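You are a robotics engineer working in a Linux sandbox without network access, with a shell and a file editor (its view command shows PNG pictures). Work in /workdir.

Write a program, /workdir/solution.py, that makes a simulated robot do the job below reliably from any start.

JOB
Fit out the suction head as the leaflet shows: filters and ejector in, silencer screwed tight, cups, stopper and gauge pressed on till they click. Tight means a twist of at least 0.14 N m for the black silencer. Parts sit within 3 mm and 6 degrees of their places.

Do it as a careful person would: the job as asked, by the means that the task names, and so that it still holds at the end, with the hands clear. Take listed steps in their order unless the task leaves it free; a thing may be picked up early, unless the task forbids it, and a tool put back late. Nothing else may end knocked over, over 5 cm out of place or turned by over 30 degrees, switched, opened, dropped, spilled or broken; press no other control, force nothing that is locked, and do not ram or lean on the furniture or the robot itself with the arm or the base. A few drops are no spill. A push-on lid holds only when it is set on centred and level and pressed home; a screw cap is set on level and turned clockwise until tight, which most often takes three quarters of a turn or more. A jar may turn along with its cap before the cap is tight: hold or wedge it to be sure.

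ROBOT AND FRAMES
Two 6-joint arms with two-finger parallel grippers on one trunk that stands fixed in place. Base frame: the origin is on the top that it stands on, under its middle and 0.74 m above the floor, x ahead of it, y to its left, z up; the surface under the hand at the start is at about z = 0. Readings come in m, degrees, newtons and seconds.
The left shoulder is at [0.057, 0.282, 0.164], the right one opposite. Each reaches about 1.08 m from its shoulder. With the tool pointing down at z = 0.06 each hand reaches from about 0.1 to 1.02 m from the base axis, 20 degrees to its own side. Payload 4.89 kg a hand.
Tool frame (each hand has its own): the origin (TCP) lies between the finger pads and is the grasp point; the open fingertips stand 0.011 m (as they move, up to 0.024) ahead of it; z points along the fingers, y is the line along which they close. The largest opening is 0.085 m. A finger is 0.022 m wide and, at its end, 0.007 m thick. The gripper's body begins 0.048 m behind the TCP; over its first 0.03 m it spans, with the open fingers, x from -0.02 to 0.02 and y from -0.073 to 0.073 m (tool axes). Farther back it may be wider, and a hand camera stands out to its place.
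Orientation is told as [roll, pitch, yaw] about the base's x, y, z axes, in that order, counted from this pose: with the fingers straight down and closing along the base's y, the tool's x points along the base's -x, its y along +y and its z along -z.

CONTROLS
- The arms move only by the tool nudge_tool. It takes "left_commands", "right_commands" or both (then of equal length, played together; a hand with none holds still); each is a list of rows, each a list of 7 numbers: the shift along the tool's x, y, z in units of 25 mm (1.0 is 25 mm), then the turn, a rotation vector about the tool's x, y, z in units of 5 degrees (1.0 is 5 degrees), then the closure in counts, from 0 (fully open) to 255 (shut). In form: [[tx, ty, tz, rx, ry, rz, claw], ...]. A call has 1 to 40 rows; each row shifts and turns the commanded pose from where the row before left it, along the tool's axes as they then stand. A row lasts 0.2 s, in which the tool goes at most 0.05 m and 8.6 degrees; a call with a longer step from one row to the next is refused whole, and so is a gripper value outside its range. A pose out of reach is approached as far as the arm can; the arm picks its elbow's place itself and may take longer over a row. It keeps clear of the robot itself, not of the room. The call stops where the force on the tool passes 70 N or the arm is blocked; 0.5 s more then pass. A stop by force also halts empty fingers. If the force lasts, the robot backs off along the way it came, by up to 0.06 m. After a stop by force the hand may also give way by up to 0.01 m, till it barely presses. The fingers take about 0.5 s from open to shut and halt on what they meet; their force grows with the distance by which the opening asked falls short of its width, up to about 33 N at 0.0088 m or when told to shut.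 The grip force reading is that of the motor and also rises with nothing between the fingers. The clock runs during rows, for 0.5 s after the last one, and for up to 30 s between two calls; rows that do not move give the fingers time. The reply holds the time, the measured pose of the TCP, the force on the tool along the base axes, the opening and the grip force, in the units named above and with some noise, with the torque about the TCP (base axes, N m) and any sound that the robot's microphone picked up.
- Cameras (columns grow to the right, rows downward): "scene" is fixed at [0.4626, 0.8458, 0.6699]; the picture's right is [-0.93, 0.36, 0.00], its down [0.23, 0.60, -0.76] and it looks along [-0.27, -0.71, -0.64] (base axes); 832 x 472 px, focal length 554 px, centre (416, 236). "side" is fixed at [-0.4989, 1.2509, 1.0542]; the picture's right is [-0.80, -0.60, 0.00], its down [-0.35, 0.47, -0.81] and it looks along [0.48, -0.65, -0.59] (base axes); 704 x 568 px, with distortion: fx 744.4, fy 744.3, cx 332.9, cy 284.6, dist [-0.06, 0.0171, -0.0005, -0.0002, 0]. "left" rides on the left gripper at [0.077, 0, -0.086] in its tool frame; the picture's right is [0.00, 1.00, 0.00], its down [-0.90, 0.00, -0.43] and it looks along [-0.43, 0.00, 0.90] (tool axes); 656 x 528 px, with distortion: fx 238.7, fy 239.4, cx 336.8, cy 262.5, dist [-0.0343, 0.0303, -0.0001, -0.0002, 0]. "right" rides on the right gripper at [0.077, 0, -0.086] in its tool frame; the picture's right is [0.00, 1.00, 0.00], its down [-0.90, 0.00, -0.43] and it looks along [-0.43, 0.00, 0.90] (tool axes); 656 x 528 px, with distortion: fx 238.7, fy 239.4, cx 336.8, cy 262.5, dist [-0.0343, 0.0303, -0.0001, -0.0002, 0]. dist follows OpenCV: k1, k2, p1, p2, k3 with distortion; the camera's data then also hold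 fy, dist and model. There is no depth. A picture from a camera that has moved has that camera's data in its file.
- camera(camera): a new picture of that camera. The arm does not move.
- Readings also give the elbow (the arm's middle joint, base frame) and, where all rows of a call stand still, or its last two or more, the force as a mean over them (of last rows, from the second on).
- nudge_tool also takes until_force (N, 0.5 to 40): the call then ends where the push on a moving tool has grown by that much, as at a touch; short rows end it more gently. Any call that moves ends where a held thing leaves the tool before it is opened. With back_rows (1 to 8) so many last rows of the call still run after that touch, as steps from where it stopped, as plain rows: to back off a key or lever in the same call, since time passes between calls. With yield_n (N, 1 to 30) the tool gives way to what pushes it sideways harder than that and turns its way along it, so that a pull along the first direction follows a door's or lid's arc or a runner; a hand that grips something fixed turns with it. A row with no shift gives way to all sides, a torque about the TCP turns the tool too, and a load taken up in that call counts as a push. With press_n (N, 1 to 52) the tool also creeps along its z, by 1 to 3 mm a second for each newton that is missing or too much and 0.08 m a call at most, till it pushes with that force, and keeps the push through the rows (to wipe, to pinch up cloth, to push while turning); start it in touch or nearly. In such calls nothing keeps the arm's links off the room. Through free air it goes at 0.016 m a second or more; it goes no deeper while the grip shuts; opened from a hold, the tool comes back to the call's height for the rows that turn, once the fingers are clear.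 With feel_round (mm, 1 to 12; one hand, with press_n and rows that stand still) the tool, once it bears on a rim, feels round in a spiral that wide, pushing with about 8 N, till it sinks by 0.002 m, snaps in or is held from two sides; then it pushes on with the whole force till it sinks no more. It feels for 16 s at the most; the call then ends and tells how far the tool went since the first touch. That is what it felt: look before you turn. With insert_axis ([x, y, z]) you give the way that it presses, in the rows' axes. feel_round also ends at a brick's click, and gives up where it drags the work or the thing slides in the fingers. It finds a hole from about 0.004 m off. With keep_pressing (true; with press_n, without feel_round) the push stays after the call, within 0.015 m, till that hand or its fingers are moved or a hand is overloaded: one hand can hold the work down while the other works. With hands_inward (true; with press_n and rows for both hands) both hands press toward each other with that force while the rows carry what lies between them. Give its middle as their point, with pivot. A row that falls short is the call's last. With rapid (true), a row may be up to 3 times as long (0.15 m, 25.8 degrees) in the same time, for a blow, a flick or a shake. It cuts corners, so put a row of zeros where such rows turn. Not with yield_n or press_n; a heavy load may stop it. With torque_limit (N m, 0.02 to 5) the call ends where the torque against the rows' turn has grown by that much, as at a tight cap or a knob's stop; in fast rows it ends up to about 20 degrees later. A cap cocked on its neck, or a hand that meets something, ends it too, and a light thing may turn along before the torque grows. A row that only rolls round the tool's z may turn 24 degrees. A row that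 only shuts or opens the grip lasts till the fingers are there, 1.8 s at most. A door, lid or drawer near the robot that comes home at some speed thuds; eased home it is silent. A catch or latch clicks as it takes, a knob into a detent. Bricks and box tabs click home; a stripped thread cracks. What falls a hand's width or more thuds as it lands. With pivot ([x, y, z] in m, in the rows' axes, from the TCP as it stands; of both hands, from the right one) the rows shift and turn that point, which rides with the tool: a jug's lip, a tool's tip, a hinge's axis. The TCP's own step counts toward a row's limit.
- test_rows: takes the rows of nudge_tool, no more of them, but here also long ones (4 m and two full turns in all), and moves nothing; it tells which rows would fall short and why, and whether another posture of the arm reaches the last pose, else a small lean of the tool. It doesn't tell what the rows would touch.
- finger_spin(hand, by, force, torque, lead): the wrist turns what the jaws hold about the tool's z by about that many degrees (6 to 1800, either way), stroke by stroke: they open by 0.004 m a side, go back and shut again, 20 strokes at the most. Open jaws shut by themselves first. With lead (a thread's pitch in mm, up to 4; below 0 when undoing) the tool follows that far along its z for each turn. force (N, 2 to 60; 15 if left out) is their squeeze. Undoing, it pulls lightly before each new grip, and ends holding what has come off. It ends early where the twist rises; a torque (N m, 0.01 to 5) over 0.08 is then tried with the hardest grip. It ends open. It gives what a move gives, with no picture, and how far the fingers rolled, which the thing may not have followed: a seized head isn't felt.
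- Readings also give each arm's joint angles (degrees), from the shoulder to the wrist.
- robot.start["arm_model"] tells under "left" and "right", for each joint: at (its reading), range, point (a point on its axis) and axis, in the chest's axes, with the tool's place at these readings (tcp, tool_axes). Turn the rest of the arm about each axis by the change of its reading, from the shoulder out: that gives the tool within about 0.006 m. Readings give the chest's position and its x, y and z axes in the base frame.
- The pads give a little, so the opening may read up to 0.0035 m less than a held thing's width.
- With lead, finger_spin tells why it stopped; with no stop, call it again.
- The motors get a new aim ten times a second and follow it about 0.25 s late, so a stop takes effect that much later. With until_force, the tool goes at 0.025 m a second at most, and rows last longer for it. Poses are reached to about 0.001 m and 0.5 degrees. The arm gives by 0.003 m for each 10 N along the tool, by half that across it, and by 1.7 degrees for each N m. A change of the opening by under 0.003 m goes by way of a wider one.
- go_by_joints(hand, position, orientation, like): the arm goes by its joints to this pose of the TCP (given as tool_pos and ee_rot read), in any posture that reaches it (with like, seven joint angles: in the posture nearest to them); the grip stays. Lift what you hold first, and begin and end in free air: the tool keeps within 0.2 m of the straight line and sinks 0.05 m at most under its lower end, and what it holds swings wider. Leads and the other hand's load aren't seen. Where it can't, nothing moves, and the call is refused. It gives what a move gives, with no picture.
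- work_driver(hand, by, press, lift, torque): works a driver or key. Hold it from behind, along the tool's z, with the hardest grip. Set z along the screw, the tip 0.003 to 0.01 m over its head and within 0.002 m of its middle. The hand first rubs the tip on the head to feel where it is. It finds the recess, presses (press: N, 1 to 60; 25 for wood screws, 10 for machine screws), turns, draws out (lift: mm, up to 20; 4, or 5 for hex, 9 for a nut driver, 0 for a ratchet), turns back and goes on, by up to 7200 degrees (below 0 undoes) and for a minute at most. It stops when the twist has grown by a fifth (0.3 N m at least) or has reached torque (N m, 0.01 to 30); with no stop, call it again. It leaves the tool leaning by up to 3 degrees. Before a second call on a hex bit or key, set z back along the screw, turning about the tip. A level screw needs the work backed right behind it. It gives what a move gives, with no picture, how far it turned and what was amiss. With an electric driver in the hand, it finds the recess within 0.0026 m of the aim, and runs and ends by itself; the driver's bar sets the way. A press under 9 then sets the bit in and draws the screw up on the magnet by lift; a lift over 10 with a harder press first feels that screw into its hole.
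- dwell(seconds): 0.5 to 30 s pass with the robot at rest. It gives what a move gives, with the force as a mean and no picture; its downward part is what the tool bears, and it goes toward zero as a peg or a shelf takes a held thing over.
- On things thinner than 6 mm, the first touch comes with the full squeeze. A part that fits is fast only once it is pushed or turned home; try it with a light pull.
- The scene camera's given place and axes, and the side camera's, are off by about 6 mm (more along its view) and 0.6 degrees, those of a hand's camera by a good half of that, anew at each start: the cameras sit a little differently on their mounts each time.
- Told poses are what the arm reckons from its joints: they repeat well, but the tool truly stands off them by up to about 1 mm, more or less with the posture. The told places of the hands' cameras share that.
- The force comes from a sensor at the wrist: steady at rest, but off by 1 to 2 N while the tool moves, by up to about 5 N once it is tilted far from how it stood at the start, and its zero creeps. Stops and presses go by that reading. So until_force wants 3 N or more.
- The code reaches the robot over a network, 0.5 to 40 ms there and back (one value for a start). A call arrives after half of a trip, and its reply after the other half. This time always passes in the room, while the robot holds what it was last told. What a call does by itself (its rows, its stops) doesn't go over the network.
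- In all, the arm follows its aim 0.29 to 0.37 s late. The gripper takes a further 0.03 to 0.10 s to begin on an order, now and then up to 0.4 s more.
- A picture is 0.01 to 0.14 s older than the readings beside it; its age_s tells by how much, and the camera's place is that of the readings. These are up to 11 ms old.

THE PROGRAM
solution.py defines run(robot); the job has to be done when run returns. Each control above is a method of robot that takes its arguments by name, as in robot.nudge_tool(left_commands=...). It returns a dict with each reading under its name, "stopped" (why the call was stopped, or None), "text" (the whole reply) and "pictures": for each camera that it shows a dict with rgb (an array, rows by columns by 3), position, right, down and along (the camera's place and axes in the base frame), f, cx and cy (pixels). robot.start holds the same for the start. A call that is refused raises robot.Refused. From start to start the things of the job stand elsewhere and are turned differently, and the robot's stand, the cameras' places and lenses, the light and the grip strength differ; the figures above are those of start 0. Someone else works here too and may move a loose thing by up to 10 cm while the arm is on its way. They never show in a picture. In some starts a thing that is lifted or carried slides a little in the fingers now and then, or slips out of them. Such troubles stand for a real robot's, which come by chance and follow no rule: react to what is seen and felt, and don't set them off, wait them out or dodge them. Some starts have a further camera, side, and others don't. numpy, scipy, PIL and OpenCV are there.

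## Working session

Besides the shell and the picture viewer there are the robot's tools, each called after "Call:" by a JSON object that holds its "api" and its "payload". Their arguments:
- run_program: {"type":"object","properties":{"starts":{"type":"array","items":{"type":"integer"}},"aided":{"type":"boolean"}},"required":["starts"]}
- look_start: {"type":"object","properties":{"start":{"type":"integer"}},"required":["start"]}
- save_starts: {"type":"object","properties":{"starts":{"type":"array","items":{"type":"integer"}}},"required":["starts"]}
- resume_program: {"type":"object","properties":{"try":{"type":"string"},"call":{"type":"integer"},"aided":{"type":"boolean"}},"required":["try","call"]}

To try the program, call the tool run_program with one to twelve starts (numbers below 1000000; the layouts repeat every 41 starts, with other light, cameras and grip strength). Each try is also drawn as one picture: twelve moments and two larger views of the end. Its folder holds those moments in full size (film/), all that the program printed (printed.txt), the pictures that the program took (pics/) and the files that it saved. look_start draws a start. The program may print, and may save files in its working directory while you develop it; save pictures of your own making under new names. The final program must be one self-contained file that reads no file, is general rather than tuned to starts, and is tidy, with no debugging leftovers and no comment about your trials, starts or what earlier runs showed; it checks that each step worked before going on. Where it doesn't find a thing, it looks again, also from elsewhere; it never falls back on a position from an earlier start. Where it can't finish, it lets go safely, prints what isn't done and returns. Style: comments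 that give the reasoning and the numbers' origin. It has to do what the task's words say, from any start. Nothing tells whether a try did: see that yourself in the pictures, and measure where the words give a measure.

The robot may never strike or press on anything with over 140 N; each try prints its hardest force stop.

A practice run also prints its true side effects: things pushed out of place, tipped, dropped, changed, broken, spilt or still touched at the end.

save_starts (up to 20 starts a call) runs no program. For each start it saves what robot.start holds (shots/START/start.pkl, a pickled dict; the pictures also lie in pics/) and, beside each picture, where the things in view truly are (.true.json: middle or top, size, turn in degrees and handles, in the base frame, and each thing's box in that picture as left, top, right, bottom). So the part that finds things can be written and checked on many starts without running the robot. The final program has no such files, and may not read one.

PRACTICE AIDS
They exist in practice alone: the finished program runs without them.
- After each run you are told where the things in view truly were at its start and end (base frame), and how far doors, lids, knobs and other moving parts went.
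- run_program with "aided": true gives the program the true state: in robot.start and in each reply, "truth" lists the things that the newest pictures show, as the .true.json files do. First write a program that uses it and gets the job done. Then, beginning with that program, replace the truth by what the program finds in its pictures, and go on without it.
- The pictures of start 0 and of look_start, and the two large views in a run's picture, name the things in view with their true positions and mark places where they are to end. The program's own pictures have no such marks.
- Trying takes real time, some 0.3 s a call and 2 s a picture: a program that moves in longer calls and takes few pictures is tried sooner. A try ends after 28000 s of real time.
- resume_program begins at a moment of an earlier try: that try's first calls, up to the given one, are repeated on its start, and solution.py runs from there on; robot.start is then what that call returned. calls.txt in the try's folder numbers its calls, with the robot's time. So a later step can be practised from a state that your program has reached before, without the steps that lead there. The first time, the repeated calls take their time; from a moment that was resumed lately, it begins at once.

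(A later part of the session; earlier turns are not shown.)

```bash
cd /workdir && cat src/e_bench.py src/f_job.py
```

```text
# Ways for the camera to look, in the tool's axes: along the fingers, 28 degrees towards them,
# and as far to each side. Any two are about 30 degrees apart and clear of the open fingers.
SIGHTS = unit(np.array([(0, 0, 1), (-0.47, 0, 0.88), (-0.2, 0.47, 0.86), (-0.2, -0.47, 0.86)]))


class Bench:
    """What is known of the bench, and the planning that needs it."""
    CREDIBLE = 0.25     # parts fit by 0.3 to 0.9 and shadows seldom by this much

    def __init__(self, arms):
        self.arms = arms
        self.head = None
        self.screens = []       # tall things: walls, leaflet and bin
        self.supports = []      # what parts may lie on: head and trays
        self.loose = []         # parts seen and hunches, the best fitting first
        self.fitted = {}        # by kind and port

    def bounds(self):
        """The corners of the bench top, which reaches 0.65 m to each side of the head."""
        return np.array([0.02, self.head.p[1] - 0.64]), self.head.p[:2] + [0.43, 0.64]

    def seat(self, kind, port, head):
        return resting(kind, head.to_world([*PORTS[port, :2], kind.seat]))

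    def open_ports(self, kind):
        return [port for port in dict(STEPS)[kind] if (kind, port) not in self.fitted]

    def likely(self, kind):
        """The best fitting parts of a kind, no more than are still to be fitted."""
        parts = [part for part in self.loose if part.kind is kind and part.fit > self.CREDIBLE]
        return parts[:len(self.open_ports(kind))]

    def note(self, parts):
        """Take in parts just seen. A credible one takes the place of what was known there."""
        for new in sorted(parts, key=lambda part: part.fit):
            there = [old for old in self.loose if (new.contains(old.centre) or old.contains(new.centre))
                     and (new.kind is old.kind or new.fit > old.fit + 0.3)]
            if new.fit > self.CREDIBLE or not there:
                self.loose = [old for old in self.loose if not any(old is part for part in there)] + [new]
        self.loose.sort(key=lambda part: -part.fit)

    def forget(self, part):
        self.loose = [other for other in self.loose if other is not part]

    def solids(self, without=None):
        parts = [part for part in self.loose if part.fit > self.CREDIBLE and self.open_ports(part.kind)
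                 and not (without and without.contains(part.centre))]
        return (TRUNK + self.screens + self.supports
                + [solid for part in parts + list(self.fitted.values()) for solid in part.solids()])

    def other(self, arm):
        return self.arms[1 - self.arms.index(arm)]

    def parked(self, arm):
        """The other arm, where it rests while this one works."""
        other = self.other(arm)
        return other.solids(other.inverse(other.rest))

    def viewpoints(self, arm, spot, distance, like):
        """Two clear poses from which the arm's camera sees the spot, or None.

        Best are those at about that distance, with the tool upright and turned like these axes.
        """
        solids, hand = self.solids() + self.parked(arm), np.vstack([PALM, finger_points(arm.WIDE)])
        screens = [solid for solid in solids if solid.distance(spot) > 3 * MM]
        options = []
        for yaw, pitch, extra in itertools.product(range(0, 360, 30), (0, 25, -20, 45), (0, 0.03, 0.08)):
            axes = turn(UP, yaw) @ turn(Y, pitch) @ DOWN
            options.append((abs(pitch) / 20 + angle(axes[:, 1], like[:, 1]) / 120 + extra / 0.04, axes, distance + extra))
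        for strict, (_, axes, far) in itertools.product((True, False), sorted(options, key=lambda option: option[0])):
            poses = []
            for way in SIGHTS @ axes.T:
                pose = Pose(spot - far * way - axes @ LENS, axes)
                hidden = clearance(screens, spot - np.outer(np.arange(0.015, far, 0.006), way), 0.01).min() < 3 * MM
                if way[2] < -0.6 and not (strict and hidden) and not arm.was_refused(pose):
                    joints = arm.reach(pose)
                    if joints is not None and arm.room([joints], solids, hand) > 0.02:
                        poses.append(pose)
                if len(poses) == 2:
                    return poses
        return None

    def site(self, part, without, wanted=7 * MM):
        """wanted is the room for the fingers: less will do where places are known well."""
        return Site(part, self.solids(without), {arm: self.parked(arm) for arm in self.arms}, wanted)

    def plan_fitting(self, part, arms, origin=None):
        """The best way to a free port, or None. A silencer is held on the axis that it turns about."""
        source, plans = self.site(part, origin or part), []
        for port in self.open_ports(part.kind):
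            target = self.site(self.seat(part.kind, port, self.head), origin or part, 4 * MM)
            plan = plan_move(source, target, arms, part.kind.fixing == "screw")
            if plan:
                plans.append(plan._replace(goal=port))
                if plan.cost < 5:
                    break
            elif not any(np.isfinite(cost) for cost in source.postures.values()):
                break
        return min(plans, key=lambda plan: plan.cost, default=None)

    def free_spots(self, near, without):
        """A few places on the bare bench with room to work in, the nearest first."""
        spots = grid(np.arange(0.2, 0.5, 0.02), np.arange(-0.5, 0.5, 0.02), [0])
        room = np.min([solid.distance(spots + 2 * MM * UP) for solid in self.solids(without)], axis=0)
        costs = np.linalg.norm(spots - near, axis=1) + 8 * np.maximum(0.06 - room, 0)
        costs += 3 * np.maximum(0.3 - np.hypot(spots[:, 0] - FOOT[0], np.abs(spots[:, 1]) + FOOT[1]), 0)
        costs[(room < 0.03) | (np.abs(spots[:, 1] - self.head.p[1]) > 0.58)] = np.inf
        for _ in range(5):
            if np.isfinite(costs.min()):
                spot = spots[costs.argmin()]
                costs[np.linalg.norm(spots - spot, axis=1) < 0.08] = np.inf
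                yield spot

    def plan_turning(self, part, arms):
        """A way to set the part down elsewhere, standing or else lying, from where it can go on."""
        source, anyone = self.site(part, part), dict.fromkeys(self.arms, 0)
        if not plan_move(source, source, arms):
            return None
        spots = list(self.free_spots(part.centre, part))
        for axes in ([UP], [heading(degrees) for degrees in range(0, 360, 45)]):
            for spot, axis in itertools.product(spots, axes):
                target = self.site(resting(part.kind, spot, axis), part)
                plan = plan_move(source, target, arms)
                if plan and (self.plan_fitting(target.part, anyone, part) if axis is UP
                             else plan_move(target, self.site(resting(part.kind, spot), part), anyone)):
                    return plan
        return None

    def plan(self, part, arms):
        """A plan whose goal is a port or, where that is awkward or impossible, another place."""
        direct = self.plan_fitting(part, arms)
        if direct and direct.cost < 11:
            return direct
        detour = self.plan_turning(part, arms)
        return detour if detour and (not direct or detour.cost < direct.cost - 1) else direct


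# ------------------------------------------------------------------- the job

# Survey poses for the left hand, mirrored for the right: x, y, z and pitch. Between them they
# see all of the bench twice, and they stay above and before anything that stands on it.
SURVEY = ((0.40, 0.46, 0.28, 0), (0.36, 0.50, 0.24, 25), (0.50, 0.38, 0.30, 0), (0.42, 0.15, 0.26, 0),
          (0.25, 0.12, 0.26, 0), (0.33, 0.30, 0.24, 20))
# Calibration poses: yaw, shift along the head, and height. Opposite yaws tell the camera's offset
# from the head's place, the shifts its roll from the head's yaw, the heights its tilt.
CALIBRATION = ((-90, 0.06, 0.13), (-90, -0.06, 0.19), (0, -0.06, 0.19), (0, 0.06, 0.13),
               (90, 0.06, 0.19), (90, -0.06, 0.13), (180, -0.06, 0.13), (180, 0.06, 0.19))
CLOSE, FAR = 0.17, 0.27         # the camera's distance to judge a part, and to search
GIVE = 0.3 * MM                 # how far the arm yields to each newton


class Stuck(Exception):
    """The job cannot be finished."""


class Job:
    def __init__(self, robot):
        self.robot = robot
        self.arms = [Arm(robot, "left", 1), Arm(robot, "right", -1)]
        self.bench = Bench(self.arms)
        self.active = self.arms[0]
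        self.unsearched = []        # where to look next for a missing part
        self.failures = []          # where parts could not be picked

    # Moving and looking

    def go(self, arm, pose):
        """One arm works at a time, while the other rests."""
        other = self.bench.other(arm)
        if np.linalg.norm(other.pose.p - other.rest.p) > 0.02:
            self.active = other
            other.travel(other.rest, self.bench.solids() + arm.solids(arm.joints))
        self.active = arm
        arm.travel(pose, self.bench.solids() + other.solids(other.joints))

    def picture(self, arm):
        other = self.bench.other(arm)
        return View(self.robot.camera(camera=arm.name)["pictures"][arm.name], arm.camera, arm.pose, arm.gap,
                    TRUNK + arm.solids(arm.joints, 0)[:4] + other.solids(other.joints, 0),
                    () if arm.held else self.bench.screens)

    def pictures(self, arm, poses):
        """From as many of the poses as the arm can get to."""
        views = []
        for pose in poses:
            try:
                self.go(arm, pose)
                views.append(self.picture(arm))
            except Setback:
                self.recover()
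        return views

    def look_at(self, spot, distance, first, like=DOWN):
        for arm in (first, self.bench.other(first)):
            poses = self.bench.viewpoints(arm, spot, distance, like)
            if poses:
                arm.opening = arm.WIDE
                views = self.pictures(arm, poses)
                if len(views) == 2:
                    return views
        raise Setback("there is no place to look from")

    def scan(self, views, spot, span, kinds=KINDS):
        """Bring the list of parts up to date round the spot; returns those seen."""
        bench, (low, high) = self.bench, self.bench.bounds()
        for part in bench.loose:
            # One that does not show where it should has gone, never was there, or is just hidden.
            middle = part.centre[None]
            if any(view.sees(middle)[0] > 0.9 and np.linalg.norm(part.centre - spot) < 1.5 * span
                   and max(vote([view], colour, middle)[0] for colour in part.kind.faces()) < 0.1 for view in views):
                bench.forget(part)
                bench.note([part._replace(fit=HUNCH)])
        return find_parts(views, kinds, bench.supports, np.maximum(spot[:2] - span, low),
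                          np.minimum(spot[:2] + span, high), list(bench.fitted.values()), 0.55)

    # Getting to know the bench

    def survey(self):
        bench, views = self.bench, []
        for arm in self.arms:
            # The hands start over the leaflet: back and up first, then aside.
            arm.slide(Pose(np.array([arm.pose.p[0] - 0.1, arm.pose.p[1], 0.36]), DOWN), ROW)
            arm.travel(arm.rest, TRUNK)
        for shift in np.array([(0, 0, 0), (-0.03, -0.06, -0.02)]):
            for arm in self.arms:
                views += self.pictures(arm, [Pose(([x, y, z] + shift) * [1, arm.side, 1], turn(Y, pitch) @ DOWN)
                                             for x, y, z, pitch in SURVEY])
            bench.head = find_head(views)
            if bench.head:
                break
        else:
            raise Stuck("the suction head is not in sight")
        self.map_furniture(views)
        for arm in self.arms:
            views += self.calibrate(arm)
        bench.head = arm.head
        self.map_furniture(views)
        bench.supports += find_trays(views, bench.head)
        bench.note(find_parts(views, KINDS, bench.supports, *bench.bounds(), [], 0.5))

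    def map_furniture(self, views):
        """Each thing found is masked in the pictures, since its colours would mislead."""
        bench = self.bench
        bench.screens, bench.supports = [], head_solids(bench.head)
        for find in (lambda: wall_solids(bench.head), lambda: find_leaflet(views, bench.head), lambda: find_bin(views)):
            bench.screens += find()
            for view in views:
                view.aim(bench.screens)

    def calibrate(self, arm):
        views = []
        for offset in (0.05, 0.08):     # the camera is 0.077 m behind the fingers
            poses = [Pose(self.bench.head.p + offset * heading(yaw) + [0, shift, height], turn(UP, yaw) @ DOWN)
                     for yaw, shift, height in CALIBRATION]
            poses = [pose for pose in poses if arm.reach(pose) is not None]
            views += self.pictures(arm, sorted(poses, key=lambda pose: arm.inverse(pose)[5]))
            arm.head = calibrate(arm.camera, views, self.bench.head)
            if arm.head:
                return views
        raise Stuck(f"the {arm.name} camera cannot make out the head's bores")

    # Finding a part

    def plan_search(self, near):
        """Sweep the bench in cells that one look covers, outward from this place."""
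        low, high = self.bench.bounds()
        spots = grid(np.linspace(low[0] + 0.11, high[0] - 0.1, 3), np.linspace(low[1] + 0.11, high[1] - 0.11, 6), [0.015])
        spots = sorted(spots[clearance(self.bench.screens + TRUNK, spots, 0.01) > 0],
                       key=lambda spot: np.linalg.norm(spot - near))
        self.unsearched = [np.r_[near[:2], 0.015]] + spots

    def nearer(self, spot):
        """The arm on that side of the bench; in the middle, the one at work."""
        return self.active if abs(spot[1]) < 0.12 else self.arms[int(spot[1] < 0)]

    def candidate(self, kind):
        """The part to go for next, searching if none is known."""
        bench, sweeps = self.bench, 0
        while True:
            parts = bench.likely(kind) or [part for part in bench.loose if part.kind is kind][:1]
            if parts:
                # Lying parts first, while the head is still open; those that gave trouble last.
                return min(parts, key=lambda part: 0.3 * (part.axis[2] > 0.7) + np.linalg.norm(part.centre - self.active.pose.p)
                           + sum(np.linalg.norm(part.centre - spot) < 0.02 for spot in self.failures))
            if not self.unsearched:
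                if sweeps:
                    raise Stuck(f"no further {kind.name} is to be found")
                sweeps += 1
                self.plan_search(bench.head.p)
            spot = self.unsearched.pop(0)
            try:
                # The second sweep looks from the other side.
                views = self.look_at(spot, FAR, self.nearer(spot), turn(UP, 90 * sweeps) @ DOWN)
                bench.note(self.scan(views, spot, 0.14))
            except Setback:
                continue

    def inspect(self, kind):
        """A part of this kind as seen from close by just now, and the arm that saw it."""
        bench = self.bench
        for _ in range(12):
            part = self.candidate(kind)
            site = bench.site(part, part)
            rough = plan_move(site, site, {arm: 0.3 * (arm is not self.active) for arm in self.arms})
            bench.forget(part)
            views = (self.look_at(part.centre, CLOSE, rough.arm, rough.pick.R) if rough
                     else self.look_at(part.centre, CLOSE, self.nearer(part.centre)))
            bench.note([seen for seen in self.scan(views, part.centre, 0.06) if seen.fit > bench.CREDIBLE])
            for seen in bench.loose:
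                if seen.kind is kind and np.linalg.norm(seen.centre - part.centre) < 0.04:
                    bench.forget(seen)
                    seen = identify(kind, views, seen.centre, bench.supports)
                    if seen.fit > bench.CREDIBLE:
                        bench.note([seen])
                        return seen
            if part.fit > 0.4:      # it has been moved, and will not be far
                self.plan_search(part.centre)
        raise Setback(f"no {kind.name} was where one seemed to be")

    # Handling it

    def pick(self, part, plan):
        arm, kind, solids = plan.arm, part.kind, self.bench.solids()
        arm.opening = kind.width + plan.play
        above = hover(plan.pick, part)
        lower = lifted(plan.pick, 0.05)
        joints = arm.inverse(lower)
        self.go(arm, lower if joints is not None and arm.room([joints], solids, arm.hand()) > 0.015 else above)
        if arm.feel(plan.pick, 5, 0.005):
            if np.linalg.norm(arm.pose.p - plan.pick.p) > 3 * MM:
                raise Setback(f"the fingers met something beside the {kind.name}")
            arm.slide(lifted(arm.pose, 3 * MM))
        arm.set_fingers(0)
        if abs(arm.gap - kind.width) > 0.2 * kind.width + 2 * MM:
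            raise Setback(f"the fingers did not close on the {kind.name}")
        # The pads centre the part and square it up.
        seen = part.to_local(arm.pose)
        arm.held = Part(kind, seen.centre * [1, 0, 1], unit(seen.axis * [1, 0, 1]))
        self.bench.forget(part)
        arm.slide(above)

    def check_hold(self, arm):
        """See how the part lies between the pads now, as it may have slid or turned."""
        held, view = arm.held.to_world(arm.pose), self.picture(arm)
        outlines = Outlines(held.kind, [view], held.centre, 12 * MM)
        starts = [Part(held.kind, held.centre - drop * UP, turn(arm.pose.R[:, 1], lean) @ held.axis)
                  for drop in (0, 5 * MM) for lean in (0, -15, 15)]
        parts, scores = outlines.fit(starts, np.array([1, 0.3, 2]) * MM, (10, 1), np.r_[COARSE[3:], FINE], arm.pose)
        scores[0] *= 1.1        # of fits that are as good, the unmoved one is the likeliest
        seen = outlines.rated(parts[scores.argmax()]).to_local(arm.pose)
        arm.held = Part(held.kind, seen.centre * [1, 0, 1], unit(seen.axis * [1, 0, 1]))

    def bring(self, arm, site):
        """Carry the part over the site, and return the pose that puts it there."""
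        def aim():
            pose = site.best(arm.held, PLAYS[1], [arm])[arm][1]
            if pose is None:
                raise Setback(f"the {arm.held.kind.name} cannot be put there as it is held")
            return pose

        pose = aim()
        self.go(arm, hover(pose, site.part))
        self.check_hold(arm)
        # The same way round as before, with the part's axis and middle made to fit again.
        held = arm.held.to_world(pose)
        axes = Rotation.align_vectors([site.part.axis], [held.axis])[0].as_matrix() @ pose.R
        return Pose(site.part.centre - axes @ arm.held.centre, axes)

    def let_go(self, arm, zero):
        """Take the load off first, or the fingers would jump forward as they open."""
        part = arm.held.to_world(arm.pose)
        if arm.force[2] > zero + 2:
            arm.follow([arm.pose.moved((arm.force[2] - zero - 1) * GIVE * UP)])
        arm.held = None
        arm.set_fingers(arm.gap + PLAYS[1])
        arm.slide(hover(arm.pose, part))

    def set_down(self, arm, goal):
        pose = self.bring(arm, self.bench.site(goal, None))
        arm.slide(pose.moved(0.012 * UP))
        zero = arm.force[2]
        arm.feel(pose.moved(-4 * MM * UP), 3, 0.002)
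        self.bench.note([goal._replace(fit=1.0)])
        self.let_go(arm, zero)

    def insert(self, arm, port):
        """Lower the part into its port, feeling round for the way in if it meets the rim."""
        kind, bench = arm.held.kind, self.bench
        pose = self.bring(arm, bench.site(bench.seat(kind, port, arm.head), None, 4 * MM))
        if kind.fixing == "screw" and (angle(arm.held.axis, -UP) > 4 or abs(arm.held.centre[0]) > 3 * MM):
            raise Setback("the silencer has slid off the fingers' axis")
        inside = max([PORT_TOP] + [part.at(part.kind.length)[2] for (_, at), part in bench.fitted.items() if at == port])
        arm.slide(pose.moved((inside - kind.seat + 5 * MM) * UP))
        zero, arm.heard = arm.force[2], ""
        # A thread begins 5 mm over the seat and a catch lower; a rim stops the part 11 mm over it or more.
        arm.feel(pose.moved(-3 * MM * UP), 4, 0.002)
        for _ in range(2):
            if arm.pose.p[2] > pose.p[2] + 7 * MM and "snap" not in arm.heard:
                arm.follow([arm.pose] * 5, press_n=12, feel_round=4, insert_axis=list(map(float, -arm.pose.R[2])))
        if arm.pose.p[2] > pose.p[2] + 7 * MM and "snap" not in arm.heard:
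            raise Setback(f"the {kind.name} did not find its way in")
        if kind.fixing == "screw":
            return self.screw(arm, pose)
        if kind.fixing == "click" and "snap" not in arm.heard:
            arm.feel(pose.moved(-8 * MM * UP), 15, 0.001)
        home = kind.fixing == "drop" or "snap" in arm.heard
        self.let_go(arm, zero)
        return home

    def screw(self, arm, pose):
        """Turn the silencer till it is tight: 0.2 N m leaves a margin over the 0.14 asked for."""
        part, arm.held, tight = arm.held.to_world(pose), None, False
        for _ in range(4):      # three turns of its 1.5 mm thread bring it home
            reply = arm.read(self.robot.finger_spin(hand=arm.name, by=720, force=20, torque=0.2, lead=1.5))
            tight = "torque asked for" in (reply["stopped"] or "")
            if tight:
                break
        arm.opening = arm.gap
        arm.slide(hover(arm.pose, part))
        return tight

    def sits(self, views, kind, port):
        """Whether the pictures show the part down in its place, to 2.5 mm and 5 degrees."""
        head = next(arm.head for arm in self.arms if arm.camera is views[0].camera)
        seat = self.bench.seat(kind, port, head)
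        outlines = Outlines(kind, views, seat.centre, 12 * MM, seated=True)
        parts, scores = outlines.fit([seat.moved(rise * UP) for rise in (0, 5 * MM, 12 * MM)],
                                     np.array([0.5, 0.5, 5]) * MM, 1, np.r_[COARSE[3:], FINE])
        seen = outlines.rated(parts[scores.argmax()])
        return seen.fit > 0.2 and np.linalg.norm(seen.centre - seat.centre) < 2.5 * MM and angle(seen.axis, UP) < 5

    def confirm(self, kind, port, views):
        """Enter the part as fitted if these views, or else two more, show it so."""
        bench, seat = self.bench, self.bench.seat(kind, port, self.bench.head)
        if not (views and self.sits(views, kind, port)):
            views = self.look_at(seat.centre, CLOSE, self.active, self.active.pose.R)
            if not self.sits(views, kind, port):
                bench.fitted.pop((kind, port), None)
                bench.note(self.scan(views, seat.centre, 0.08, [kind]))
                self.plan_search(seat.centre)
                raise Setback(f"the {kind.name} does not sit in its place")
        bench.fitted[kind, port] = seat

    def fit_one(self, kind):
        part = self.inspect(kind)
        self.failures.append(part.centre)
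        plan = self.bench.plan(part, {arm: 1.5 * (arm is not self.active) for arm in self.arms})
        if plan is None:
            raise Setback(f"there is no way to grip that {kind.name}")
        self.pick(part, plan)
        self.failures.pop()
        if isinstance(plan.goal, Part):
            self.set_down(plan.arm, plan.goal)
        elif self.insert(plan.arm, plan.goal):
            self.confirm(kind, plan.goal, [self.picture(plan.arm)])
        else:
            self.bench.note([self.bench.seat(kind, plan.goal, plan.arm.head)._replace(fit=1.0)])
            raise Setback(f"the {kind.name} is not fast")

    def recover(self):
        """Bring the working hand back to free air, empty."""
        arm, bench = self.active, self.bench
        if arm.held and arm.gap < arm.held.kind.width / 2:
            arm.held = None
            self.plan_search(arm.pose.p)
        if not arm.held and not arm.opening:
            arm.set_fingers(min(arm.gap + 2 * PLAYS[0], arm.WIDE))
        if arm.pose.p[2] < TRAVEL_HEIGHT + 0.04:
            arm.feel(lifted(arm.pose, TRAVEL_HEIGHT + 0.04 - arm.pose.p[2]), 20, 0.005)
        if arm.held:
            kind = arm.held.kind
            for axis, spot in itertools.product([UP, X, Y, -X, -Y], bench.free_spots(arm.pose.p * [1, 1, 0], None)):
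                goal = resting(kind, spot, axis)
                if bench.site(goal, None).best(arm.held, PLAYS[1], [arm])[arm][1]:
                    return self.set_down(arm, goal)

    def attempt(self, action, *arguments):
        """Do it; after a setback, get ready to go on."""
        try:
            return action(*arguments)
        except Setback as setback:
            print(f"Setback: {setback}.")
        for _ in range(3):
            try:
                return self.recover()
            except Setback as setback:
                print(f"Setback: {setback}.")

    def work(self):
        bench = self.bench
        self.survey()
        for kind, ports in STEPS:
            self.unsearched = []
            for _ in range(2 * len(ports) + 8):
                if bench.open_ports(kind):
                    self.attempt(self.fit_one, kind)
            if bench.open_ports(kind):
                raise Stuck(f"a {kind.name} could not be fitted")

    def finish(self):
        self.attempt(self.recover)
        self.attempt(self.go, self.active, self.active.rest)
        left = [f"{len(self.bench.open_ports(kind))} x {kind.name}" for kind in KINDS if self.bench.open_ports(kind)]
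        print("Not done: " + ", ".join(left) + "." if left else "Done: all parts are fitted.")


def run(robot):
    job = Job(robot)
    try:
        job.work()
    except (Stuck, Setback, robot.Refused) as reason:
        print(f"Giving up: {reason}.")
    job.finish()
```

```bash
cd /workdir && cat dev/layer.py dev/lib.py dev/lg.sh dev/build.sh dev/t_survey.py dev/t_plan.py; ls runs runs/011_start0 | head -80
```

```text
# ======================= development layer (never in the final program) =======================
import pickle, sys, time, traceback
MODE = '@@MODE@@'.split()
_LOG = open('log.txt', 'w', buffering=1)
_NAME = {'white filter': FILTER, 'small suction cup': SMALL_CUP, 'large suction cup': LARGE_CUP, 'green ejector cartridge': EJECTOR,
         'black silencer': SILENCER, 'red stopper': STOPPER, 'vacuum gauge': GAUGE}
_S = dict(t=0, n=0, truth=[], cpu=time.process_time(), calls=0)
def mm(v): return '(' + ','.join(f'{x * 1000:.1f}' for x in v) + ')'
def log(*a): _LOG.write(f"{_S['t']:.1f} " + ' '.join(map(str, a)) + '\n')
def desc(p): return f"{p.kind.name} {mm(p.centre)} T{angle(p.axis, UP):.0f} h{np.degrees(np.arctan2(p.axis[1], p.axis[0])):.0f} f{p.fit:.2f}"
def err(p):
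    c = [(np.linalg.norm(p.centre - t['centre']), i) for i, t in enumerate(_S['truth'] or []) if _NAME.get(t['name']) is p.kind]
    if not c: return 'notruth'
    t = _S['truth'][min(c)[1]]
    return f"err{mm(p.centre - t['centre'])} trueT{t['tilt']}"
def pack(S): return [(x.pose.p, x.pose.R, x.half, x.is_round) for x in S]
def packp(p): return (p.kind.name, p.centre, p.axis, p.fit)
class Proxy:
    def __init__(s, r): s.r, s.start, s.Refused = r, r.start, r.Refused
    def __getattr__(s, name):
        def call(**k):
            cpu = time.process_time() - _S['cpu']
            r = getattr(s.r, name)(**k); _S['cpu'] = time.process_time(); _S['calls'] += 1
            _S['t'] = r.get('t', _S['t'])
            who = '<'.join(f.name for f in reversed(traceback.extract_stack(limit=7)[:-1]) if f.name not in ('follow', 'glide', 'wrapped', 'attempt', 'work'))
            if name == 'camera': _S['truth'], _S['pic'] = r.get('truth'), r['pictures'][k['camera']]; log(f"  #{_S['calls']} camera {_S['n']}"); return r
            if name == 'test_rows':
                if any('fall short' in x for x in r): log('  TEST', r['text'][:300].replace('\n', ' | '))
                return r
            h = k.get('hand') or ('left' if 'left_commands' in k else 'right')
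            extra = {a: b for a, b in r.items() if not a.startswith(('left_', 'right_', 'chest', 'stopped')) and 'allow a turn' not in a
                     and a not in ('text', 'pictures', 't', 'truth', 'stops so far')}
            log(f"  #{_S['calls']} {who} {h[0]} n{len(k.get(h + '_commands', []))}", {a: b for a, b in k.items() if 'commands' not in a and a not in ('hand', 'insert_axis')} or '',
                mm(r[h + '_tool_pos']), r[h + '_ee_rot'], 'F', r[h + '_wrist_force'], f"gap{r[h + '_finger_gap'] * 1000:.1f}",
                (r['stopped'] or '')[:110], extra or '', f'cpu{cpu:.1f}' if cpu > 1 else '')
            return r
        return call
def after(cls, name, fn):
    old = getattr(cls, name)
    def wrapped(*a, **k):
        out = old(*a, **k); fn(out, *a, **k); return out
    setattr(cls, name, wrapped)
def _save(view, job, arm):
    b = job.bench; stack = [f.name for f in traceback.extract_stack(limit=9) if f.name != 'wrapped']
    pickle.dump(dict(pic=_S['pic'], arm=arm.name, tool=tuple(arm.pose), gap=arm.gap, arms=pack(view.arms), screens=pack(b.screens), sup=pack(b.supports),
                     off=arm.camera.offset, cast=np.median(arm.camera.casts, 0), truth=_S['truth'], stack=stack, t=_S['t'], held=arm.held and packp(arm.held),
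                     head=arm.head and tuple(arm.head), fitted=[(k.name, p) for k, p in b.fitted]), open(f"v{_S['n']:03d}.pkl", 'wb'))
    _S['n'] += 1
after(Job, 'picture', _save)
def _surveyed(_, job):
    b = job.bench
    for a in job.arms: log('CAL', a.name, mm(a.head.p), f'{np.degrees(a.head.R[1, 0]):.2f}', mm(a.camera.offset[:3]), np.round(np.degrees(a.camera.offset[3:]), 2))
    for p in b.loose: log('SEEN', desc(p))
    pickle.dump(dict(head=tuple(b.head), screens=pack(b.screens), sup=pack(b.supports), loose=[packp(p) for p in b.loose],
                     off={a.name: a.camera.offset for a in job.arms}), open('survey.pkl', 'wb'))
    if 'survey' in MODE: raise Stuck('survey only')
after(Job, 'survey', _surveyed)
after(Job, 'candidate', lambda p, job, kind: log('CAND', desc(p)))
after(Job, 'inspect', lambda p, job, kind: log('INSP', desc(p), err(p)))
def _planned(p, b, part, arms):
    if p is None: return log('PLAN none')
    log(f"PLAN {p.arm.name} cost{p.cost:.1f} lean{np.degrees(np.arctan2(p.hold.axis[0], -p.hold.axis[2])):.0f} hold{mm(p.hold.centre)} play{p.play * 1000:.0f}",
        'goal', desc(p.goal) if isinstance(p.goal, Part) else p.goal)
after(Bench, 'plan', _planned)
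_hold = Job.check_hold
def check_hold(job, arm):
    was = arm.held; _hold(job, arm); now = arm.held
    log('HOLD', now.kind.name, 'moved', mm(now.centre - was.centre), f"{np.degrees(np.arctan2(now.axis[0], -now.axis[2]) - np.arctan2(was.axis[0], -was.axis[2])):.1f}deg",
        'was', err(was.to_world(arm.pose)), 'now', err(now.to_world(arm.pose)), f'T{angle(now.to_world(arm.pose).axis, UP):.0f}')
Job.check_hold = check_hold
_rated = Outlines.rated
def rated(o, part):
    _S['rated'] = _rated(o, part); return _S['rated']
Outlines.rated = rated
after(Job, 'sits', lambda ok, job, views, kind, port: log('SITS', ok, port, len(views), desc(_S['rated']), 'vs seat', mm(_S['rated'].centre - job.bench.seat(kind, port, job.active.head).centre),
      'seat', err(job.bench.seat(kind, port, job.active.head))))
_print = print
def print(*a): log('PRINT', *a); _print(f"{_S['t']:.0f}", *a)
_run = run
def run(robot):
    try: _run(Proxy(robot))
    except Exception:
        log(traceback.format_exc()); raise
    log('END cpu', round(time.process_time()))
import sys,glob,pickle,time,os,re
exec(''.join(open(f).read() for f in sorted(glob.glob('/workdir/src/[a-z]_*.py'))))
exec(open('/workdir/dev/show.py').read())
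NAME={'white filter':FILTER,'small suction cup':SMALL_CUP,'large suction cup':LARGE_CUP,'green ejector cartridge':EJECTOR,'black silencer':SILENCER,'red stopper':STOPPER,'vacuum gauge':GAUGE}
KN={k.name:k for k in KINDS}
def unpack(S): return [Solid(Pose(a,b),c,d) for a,b,c,d in S]
def unp(p): return Part(KN[p[0]],*p[1:])
def mm(v): return '(' + ','.join(f'{x * 1000:.1f}' for x in v) + ')'
def desc(p): return f"{p.kind.name} {mm(p.centre)} T{angle(p.axis, UP):.0f} h{np.degrees(np.arctan2(p.axis[1], p.axis[0])):.0f} f{p.fit:.2f}"
def rec(run,n): return pickle.load(open(f'{run}/v{n:03d}.pkl','rb'))
def view_of(d,cam=None,screens=None):
    if cam is None: cam=Camera(); cam.offset=d['off']; cam.casts=[d['cast']]*3
    v=View(d['pic'],cam,Pose(*d['tool']),d['gap'],unpack(d['arms']),() if d['held'] else unpack(d['screens']) if screens is None else screens); v.d=d
    return v
def survey_views(run):
    S=pickle.load(open(run+'/survey.pkl','rb')); cams={h:Camera() for h in S['off']}; V=[]; scr=unpack(S['screens'])
    for h in cams: cams[h].offset=S['off'][h]
    for n in range(100):
        if not os.path.exists(f'{run}/v{n:03d}.pkl'): break
        d=rec(run,n)
        if 'survey' not in d['stack']: break
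        V.append(view_of(d,cams[d['arm']],scr))
    T=list({(t['name'],tuple(t['centre'])):t for v in V for t in v.d['truth'] or [] if t['name'] in NAME}.values())
    return S,V,T
def report(parts,T,tol=3.5,fmin=0.3):
    out=[]; used=set(); good=[]
    for t in T:
        c=[(np.linalg.norm(p.centre-t['centre']),i) for i,p in enumerate(parts) if p.kind is NAME[t['name']]]
        if not c or min(c)[0]>0.02: out.append(f"MISSED {NAME[t['name']].name} {t['centre']} T{t['tilt']}"); continue
        i=min(c)[1]; used.add(i); p=parts[i]; e=(p.centre-t['centre'])*1000
        if np.linalg.norm(e)>tol or p.fit<fmin or abs(angle(p.axis,UP)-t['tilt'])>9: out.append(f"{p.kind.name[:5]} {e[0]:.0f},{e[1]:.0f},{e[2]:.0f} f{p.fit:.2f} T{angle(p.axis,UP):.0f}/{t['tilt']}")
        else: good.append([*e,p.fit])
    out+=[f"FALSE {p.kind.name[:5]} {np.round(p.centre*1000).astype(int)} f{p.fit:.2f}" for i,p in enumerate(parts) if i not in used and p.fit>0.25]
    g=np.array(good).reshape(-1,4)
    return (f"{len(g)} ok mean {np.round(g.mean(0),1)}; " if len(g) else '')+'; '.join(out)
def draw(im,v,solids,col):
    for s in solids:
        half=s.corner
        if s.is_round: lines=[s.pose.to_world(ring(half[0],17,half[2]))]
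        else:
            C=grid([-1,1],[-1,1],[-1,1]); lines=[s.pose.to_world((a+(b-a)*np.linspace(0,1,30)[:,None])*half) for a in C for b in C if (a!=b).sum()==1 and (b>=a).all()]
        for P in lines:
            P=P[P[:,2]>-0.003]
            if len(P)>1: cv2.polylines(im,[np.clip(v.project(P)*16,-30000,30000).astype(np.int32)],False,col,1,cv2.LINE_AA,4)
#!/bin/bash
# lg.sh run t0 t1 [v]: the log between two times; v adds the robot calls
awk -v a=$2 -v b=$3 '$1>=a && $1<=b' $1/log.txt | grep -v -E "SEEN|camera [0-9]" | { if [ "$4" = v ]; then grep -v "travel<"; else grep -v -E "^[0-9.]+   #"; fi; } | sed -e "s/the force on the tool changed by as much as was asked.*/TOUCH/" -e 's/stopped in row \([0-9]*\) ([a-z]* hand):/row\1/' -e 's/<fit_one//' | cut -c1-${W:-210}
#!/bin/bash
# build.sh [dev [mode words]]: concatenate the sections; with "dev", append the logging layer
cd /workdir; cat src/[a-z]_*.py > /tmp/sol.py
if [ "$1" = dev ]; then shift; sed "s/@@MODE@@/$*/" dev/layer.py >> /tmp/sol.py; fi
python -m py_compile /tmp/sol.py && cp /tmp/sol.py solution.py
exec(open('dev/lib.py').read())
for run in sys.argv[2:]:
    S,V,T=survey_views(run); t0=time.time(); hy=S['head'][0]
    parts=[unp(p) for p in S['loose']] if sys.argv[1]=='saved' else find_parts(V,KINDS,unpack(S['sup']),(0.02,hy[1]-0.64),hy[:2]+[0.43,0.64],[],0.5)
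    print(run[5:],len(V),len(S['sup'])-12,len(S['screens']),round(time.time()-t0),report(parts,T,4,0.28))
"plan every part of the given layouts from the truth, with the furniture of a surveyed run"
exec(open('dev/lib.py').read())
class R: start=pickle.load(open('shots/6/start.pkl','rb'))
def truth_parts(T,loose):
    out=[]
    for t in T:
        k=NAME[t['name']]; c=np.array(t['centre']); axis=UP
        if t['tilt']>3:
            near=min([p for p in loose if p.kind is k],key=lambda p:np.linalg.norm(p.centre-c)); h=np.degrees(np.arctan2(near.axis[1],near.axis[0]))
            axis=heading(h)*np.sin(np.radians(t['tilt']))+UP*np.cos(np.radians(t['tilt']))
        out.append(Part(k,c,axis,1.0))
    return out
for run in sys.argv[1:]:
    S=pickle.load(open(run+'/survey.pkl','rb')); T={}
    for n in range(24):
        for t in rec(run,n)['truth']: T[t['name'],tuple(t['centre'])]=t
    j=Job(R); b=j.bench; b.head=Pose(*S['head']); b.screens=unpack(S['screens']); b.supports=unpack(S['sup'])
    b.loose=truth_parts([t for t in T.values() if t['name'] in NAME],[unp(p) for p in S['loose']]); o=[]; t00=time.time()
    for kind,ports in STEPS:
        for p in sorted([p for p in b.loose if p.kind is kind],key=lambda p:p.axis[2]):
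            t0=time.time(); plan=b.plan(p,dict.fromkeys(j.arms,0)); dt=time.time()-t0
            view=any(b.viewpoints(a,p.centre,CLOSE,DOWN) for a in j.arms)
            if plan is None or plan.cost>7 or isinstance(plan.goal,Part) or dt>6 or not view:
                o.append(f"{kind.name[:5]} {np.round(p.centre[:2]*1000).astype(int)} T{angle(p.axis,UP):.0f} {dt:.0f}s "+('' if view else 'NOVIEW ')+('NONE' if plan is None else f"{plan.arm.name[0]} c{plan.cost:.1f} lean{np.degrees(np.arctan2(plan.hold.axis[0],-plan.hold.axis[2])):.0f}"+(f' via T{angle(plan.goal.axis,UP):.0f}' if isinstance(plan.goal,Part) else '')))
            port=plan.goal if plan and not isinstance(plan.goal,Part) else b.open_ports(kind)[0]
            b.forget(p); b.fitted[kind,port]=b.seat(kind,port,b.head)
    print(run[5:],f'{time.time()-t00:.0f}s','; '.join(o),flush=True)
runs:
003_start0
004_start0
005_start0
006_start0
007_start11
007_start12
007_start15
007_start3
007_start4
007_start9
008_start0
009_start0
009_start6
010_start0
011_start0
011_start6

runs/011_start0:
calls.txt
film
film.png
log.txt
pics
printed.txt
solution.py
survey.pkl
v000.pkl
v001.pkl
v002.pkl
v003.pkl
v004.pkl
v005.pkl
v006.pkl
v007.pkl
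v008.pkl
v009.pkl
v010.pkl
v011.pkl
v012.pkl
v013.pkl
v014.pkl
v015.pkl
v016.pkl
v017.pkl
v018.pkl
v019.pkl
v020.pkl
v021.pkl
v022.pkl
v023.pkl
v024.pkl
v025.pkl
v026.pkl
v027.pkl
v028.pkl
v029.pkl
v030.pkl
v031.pkl
v032.pkl
v033.pkl
v034.pkl
v035.pkl
v036.pkl
v037.pkl
v038.pkl
v039.pkl
v040.pkl
v041.pkl
v042.pkl
v043.pkl
v044.pkl
v045.pkl
v046.pkl
v047.pkl
v048.pkl
v049.pkl
v050.pkl
v051.pkl
v052.pkl
```

```bash
cd /workdir && cat dev/show.py; dev/lg.sh runs/011_start0 0 9999 | head -90
```

```text
def crop(v,parts,centre,colours,size=240,span=0.03,seated=False):
    "picture round centre with the outline points (red) and each part's silhouette"
    c=v.project(centre); r=span/v.grain(centre); k=size/(2*r)
    M=np.array([[k,0,size/2-k*c[0]],[0,k,size/2-k*c[1]]])
    im=cv2.warpAffine(np.clip(v.rgb[...,::-1]*(130/np.exp(v.level)),0,255).astype(np.uint8),M,(size,size),flags=cv2.INTER_CUBIC)
    px=(grid(np.arange(size),np.arange(size))[:,::-1]-M[:,2])/k; rays=v.rays(px)
    for p,col in zip(parts,[(0,255,0),(255,255,0),(255,0,255)]):
        if p is None: continue
        for face in p.kind.faces(seated).values():
            m=(face.miss(p.centre[None],p.axis[None],v.pose.p[None],rays)[0]<0).reshape(size,size).astype(np.uint8)
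            im[(m-cv2.erode(m,np.ones((2,2))))>0]=col
    for colour in colours:
        rays,_=v.outline(colour)
        for q in v.project(v.pose.p+rays)*k+M[:,2]:
            if 0<=q[0]<size and 0<=q[1]<size: cv2.circle(im,tuple(q.astype(int)),1,(0,0,255),-1)
    return im
def sheet(ims,n,path):
    ims=ims+[np.zeros_like(ims[0])]*(-len(ims)%n)
    cv2.imwrite(path,np.vstack([np.hstack(ims[i:i+n]) for i in range(0,len(ims),n)]))
95.8 CAL left (284.7,46.0,0.0) -0.04 (-2.9,0.5,2.0) [ 0.05 -0.29 -0.13]
95.8 CAL right (284.8,45.3,0.0) -0.17 (-0.1,0.4,1.2) [-0.05  0.29  0.26]
95.8 CAND filter (438.5,-219.2,33.0) T60 h-81 f0.27
130.9 CAND filter (375.4,-366.8,12.1) T0 h0 f0.41
136.4 CAND filter (241.6,-260.3,12.0) T0 h0 f0.28
144.2 INSP filter (240.5,-269.1,9.5) T44 h89 f0.35 err(-0.5,-6.1,-2.5) trueT0
144.2 PLAN right cost2.6 lean-15 hold(1.7,0.0,27.8) play14 goal 3
160.5 HOLD filter moved (1.3,-0.0,4.8) 15.0deg was err(-0.9,-2.4,-6.5) trueT44 now err(-0.9,-2.4,-11.5) trueT44 T15
168.3 SITS False 3 1 filter (256.4,45.2,48.2) T0 h125 f0.46 vs seat (-0.4,-0.2,-3.0) seat err(-2.2,-6.6,-5.7) trueT79
171.6 SITS True 3 2 filter (256.7,44.9,50.3) T1 h164 f0.42 vs seat (-0.1,-0.5,-0.9) seat err(-2.2,-6.6,-5.7) trueT79
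171.6 CAND filter (357.3,1.7,12.0) T0 h0 f0.29
176.1 INSP filter (364.6,2.1,8.9) T44 h177 f0.40 err(5.6,-0.9,-3.1) trueT0
176.1 PLAN right cost3.5 lean30 hold(-3.2,0.0,27.1) play14 goal 4
190.9 HOLD filter moved (-1.2,0.0,7.8) 18.0deg was err(1.1,1.4,-6.1) trueT44 now err(-0.9,-0.6,-13.4) trueT44 T18
198.9 SITS False 4 1 filter (313.0,45.4,54.1) T0 h109 f0.02 vs seat (0.3,0.2,2.9) seat err(53.8,-6.8,-5.7) trueT79
203.1 SITS False 4 2 filter (312.3,45.6,43.2) T0 h147 f0.00 vs seat (-0.5,0.4,-8.1) seat err(53.8,-6.8,-5.7) trueT79
203.1 PRINT Setback: the filter does not sit in its place.
205.4 CAND filter (388.3,29.4,12.1) T0 h0 f0.42
209.0 INSP filter (389.3,29.3,12.0) T0 h0 f0.32 err(-0.7,-0.7,0.0) trueT0
209.0 PLAN right cost1.4 lean0 hold(0.0,0.0,26.5) play14 goal 4
222.5 HOLD filter moved (1.0,0.0,2.2) -11.3deg was err(-1.2,-0.2,-0.4) trueT0 now err(-1.8,-0.9,-2.6) trueT0 T11
232.4 SITS False 4 1 filter (312.8,45.1,48.5) T0 h-71 f0.45 vs seat (0.1,-0.1,-2.8) seat err(-0.2,-0.8,0.3) trueT0
235.8 SITS False 4 2 filter (312.4,45.3,48.4) T1 h-145 f0.54 vs seat (-0.4,0.1,-2.9) seat err(-0.2,-0.8,0.3) trueT0
235.8 PRINT Setback: the filter does not sit in its place.
237.9 CAND filter (312.2,45.3,46.4) T0 h0 f0.47
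244.3 INSP filter (312.3,45.3,46.8) T0 h0 f0.58 err(-0.7,-0.7,-4.2) trueT0
244.3 PLAN none
244.3 PRINT Setback: there is no way to grip that filter.
256.9 CAND filter (152.5,-126.2,12.0) T0 h0 f0.26
261.4 INSP filter (150.8,-128.7,11.9) T0 h0 f0.32 err(-0.2,-1.7,-0.1) trueT0
261.4 PLAN right cost4.6 lean-15 hold(-2.3,0.0,27.8) play14 goal 4
273.7 PRINT Setback: the filter cannot be put there as it is held.
276.5 HOLD filter moved (1.1,-0.0,4.5) 21.5deg was err(-1.2,0.6,-0.0) trueT1 now err(-1.0,0.6,-4.7) trueT1 T22
284.7 CAND filter (200.0,-140.0,12.2) T0 h0 f1.00
289.2 INSP filter (229.3,-140.5,9.9) T176 h40 f0.31 err(-0.7,-0.5,-2.1) trueT180
289.2 PLAN none
289.2 PRINT Setback: there is no way to grip that filter.
298.9 CAND filter (229.3,-140.5,9.9) T176 h40 f0.31
305.4 CAND filter (312.3,45.3,46.8) T0 h0 f0.58
316.1 INSP filter (312.6,45.1,46.9) T0 h0 f0.55 err(-0.4,-0.9,-4.1) trueT0
316.1 PLAN none
316.1 PRINT Setback: there is no way to grip that filter.
328.7 CAND filter (312.6,45.1,46.9) T0 h0 f0.55
334.8 INSP filter (312.2,45.2,46.9) T0 h0 f0.57 err(-0.8,-0.8,-4.1) trueT0
334.8 PLAN none
334.8 PRINT Setback: there is no way to grip that filter.
348.9 CAND filter (312.2,45.2,46.9) T0 h0 f0.57
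355.5 INSP filter (312.3,45.1,46.9) T0 h0 f0.52 err(-0.7,-0.9,-4.1) trueT0
355.5 PLAN none
355.5 PRINT Setback: there is no way to grip that filter.
370.1 CAND filter (312.3,45.1,46.9) T0 h0 f0.52
376.5 INSP filter (312.5,45.3,47.0) T0 h0 f0.58 err(-0.5,-0.7,-4.0) trueT0
376.5 PLAN none
376.5 PRINT Setback: there is no way to grip that filter.
389.4 CAND filter (312.5,45.3,47.0) T0 h0 f0.58
395.9 INSP filter (312.3,45.1,46.9) T0 h0 f0.56 err(-0.7,-0.9,-4.1) trueT0
395.9 PLAN none
395.9 PRINT Setback: there is no way to grip that filter.
409.4 CAND filter (312.3,45.1,46.9) T0 h0 f0.56
415.3 INSP filter (312.1,45.2,46.8) T0 h0 f0.53 err(-0.9,-0.8,-4.2) trueT0
415.3 PLAN none
415.3 PRINT Setback: there is no way to grip that filter.
428.6 CAND filter (312.1,45.2,46.8) T0 h0 f0.53
434.9 INSP filter (312.3,45.3,47.0) T0 h0 f0.57 err(-0.7,-0.7,-4.0) trueT0
434.9 PLAN none
434.9 PRINT Setback: there is no way to grip that filter.
449.6 CAND filter (312.3,45.3,47.0) T0 h0 f0.57
456.3 INSP filter (312.1,45.2,46.8) T0 h0 f0.52 err(-0.9,-0.8,-4.2) trueT0
456.3 PLAN none
456.3 PRINT Setback: there is no way to grip that filter.
469.7 CAND filter (312.1,45.2,46.8) T0 h0 f0.52
476.1 INSP filter (312.1,45.2,46.6) T0 h0 f0.51 err(-0.9,-0.8,-4.4) trueT0
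476.1 PLAN none
476.1 PRINT Setback: there is no way to grip that filter.
490.4 CAND filter (312.1,45.2,46.6) T0 h0 f0.51
496.6 INSP filter (312.2,45.1,46.9) T0 h0 f0.57 err(-0.8,-0.9,-4.1) trueT0
496.6 PLAN none
496.6 PRINT Setback: there is no way to grip that filter.
511.7 CAND filter (312.2,45.1,46.9) T0 h0 f0.57
518.4 INSP filter (312.3,45.0,46.8) T0 h0 f0.55 err(-0.7,-1.0,-4.2) trueT0
518.4 PLAN none
518.4 PRINT Setback: there is no way to grip that filter.
533.1 CAND filter (312.3,45.0,46.8) T0 h0 f0.55
539.9 INSP filter (312.1,45.2,46.7) T0 h0 f0.52 err(-0.9,-0.8,-4.3) trueT0
539.9 PLAN none
539.9 PRINT Setback: there is no way to grip that filter.
554.9 CAND filter (312.1,45.2,46.7) T0 h0 f0.52
561.4 INSP filter (312.6,45.2,46.8) T0 h0 f0.54 err(-0.4,-0.8,-4.2) trueT0
561.4 PLAN none
561.4 PRINT Setback: there is no way to grip that filter.
```

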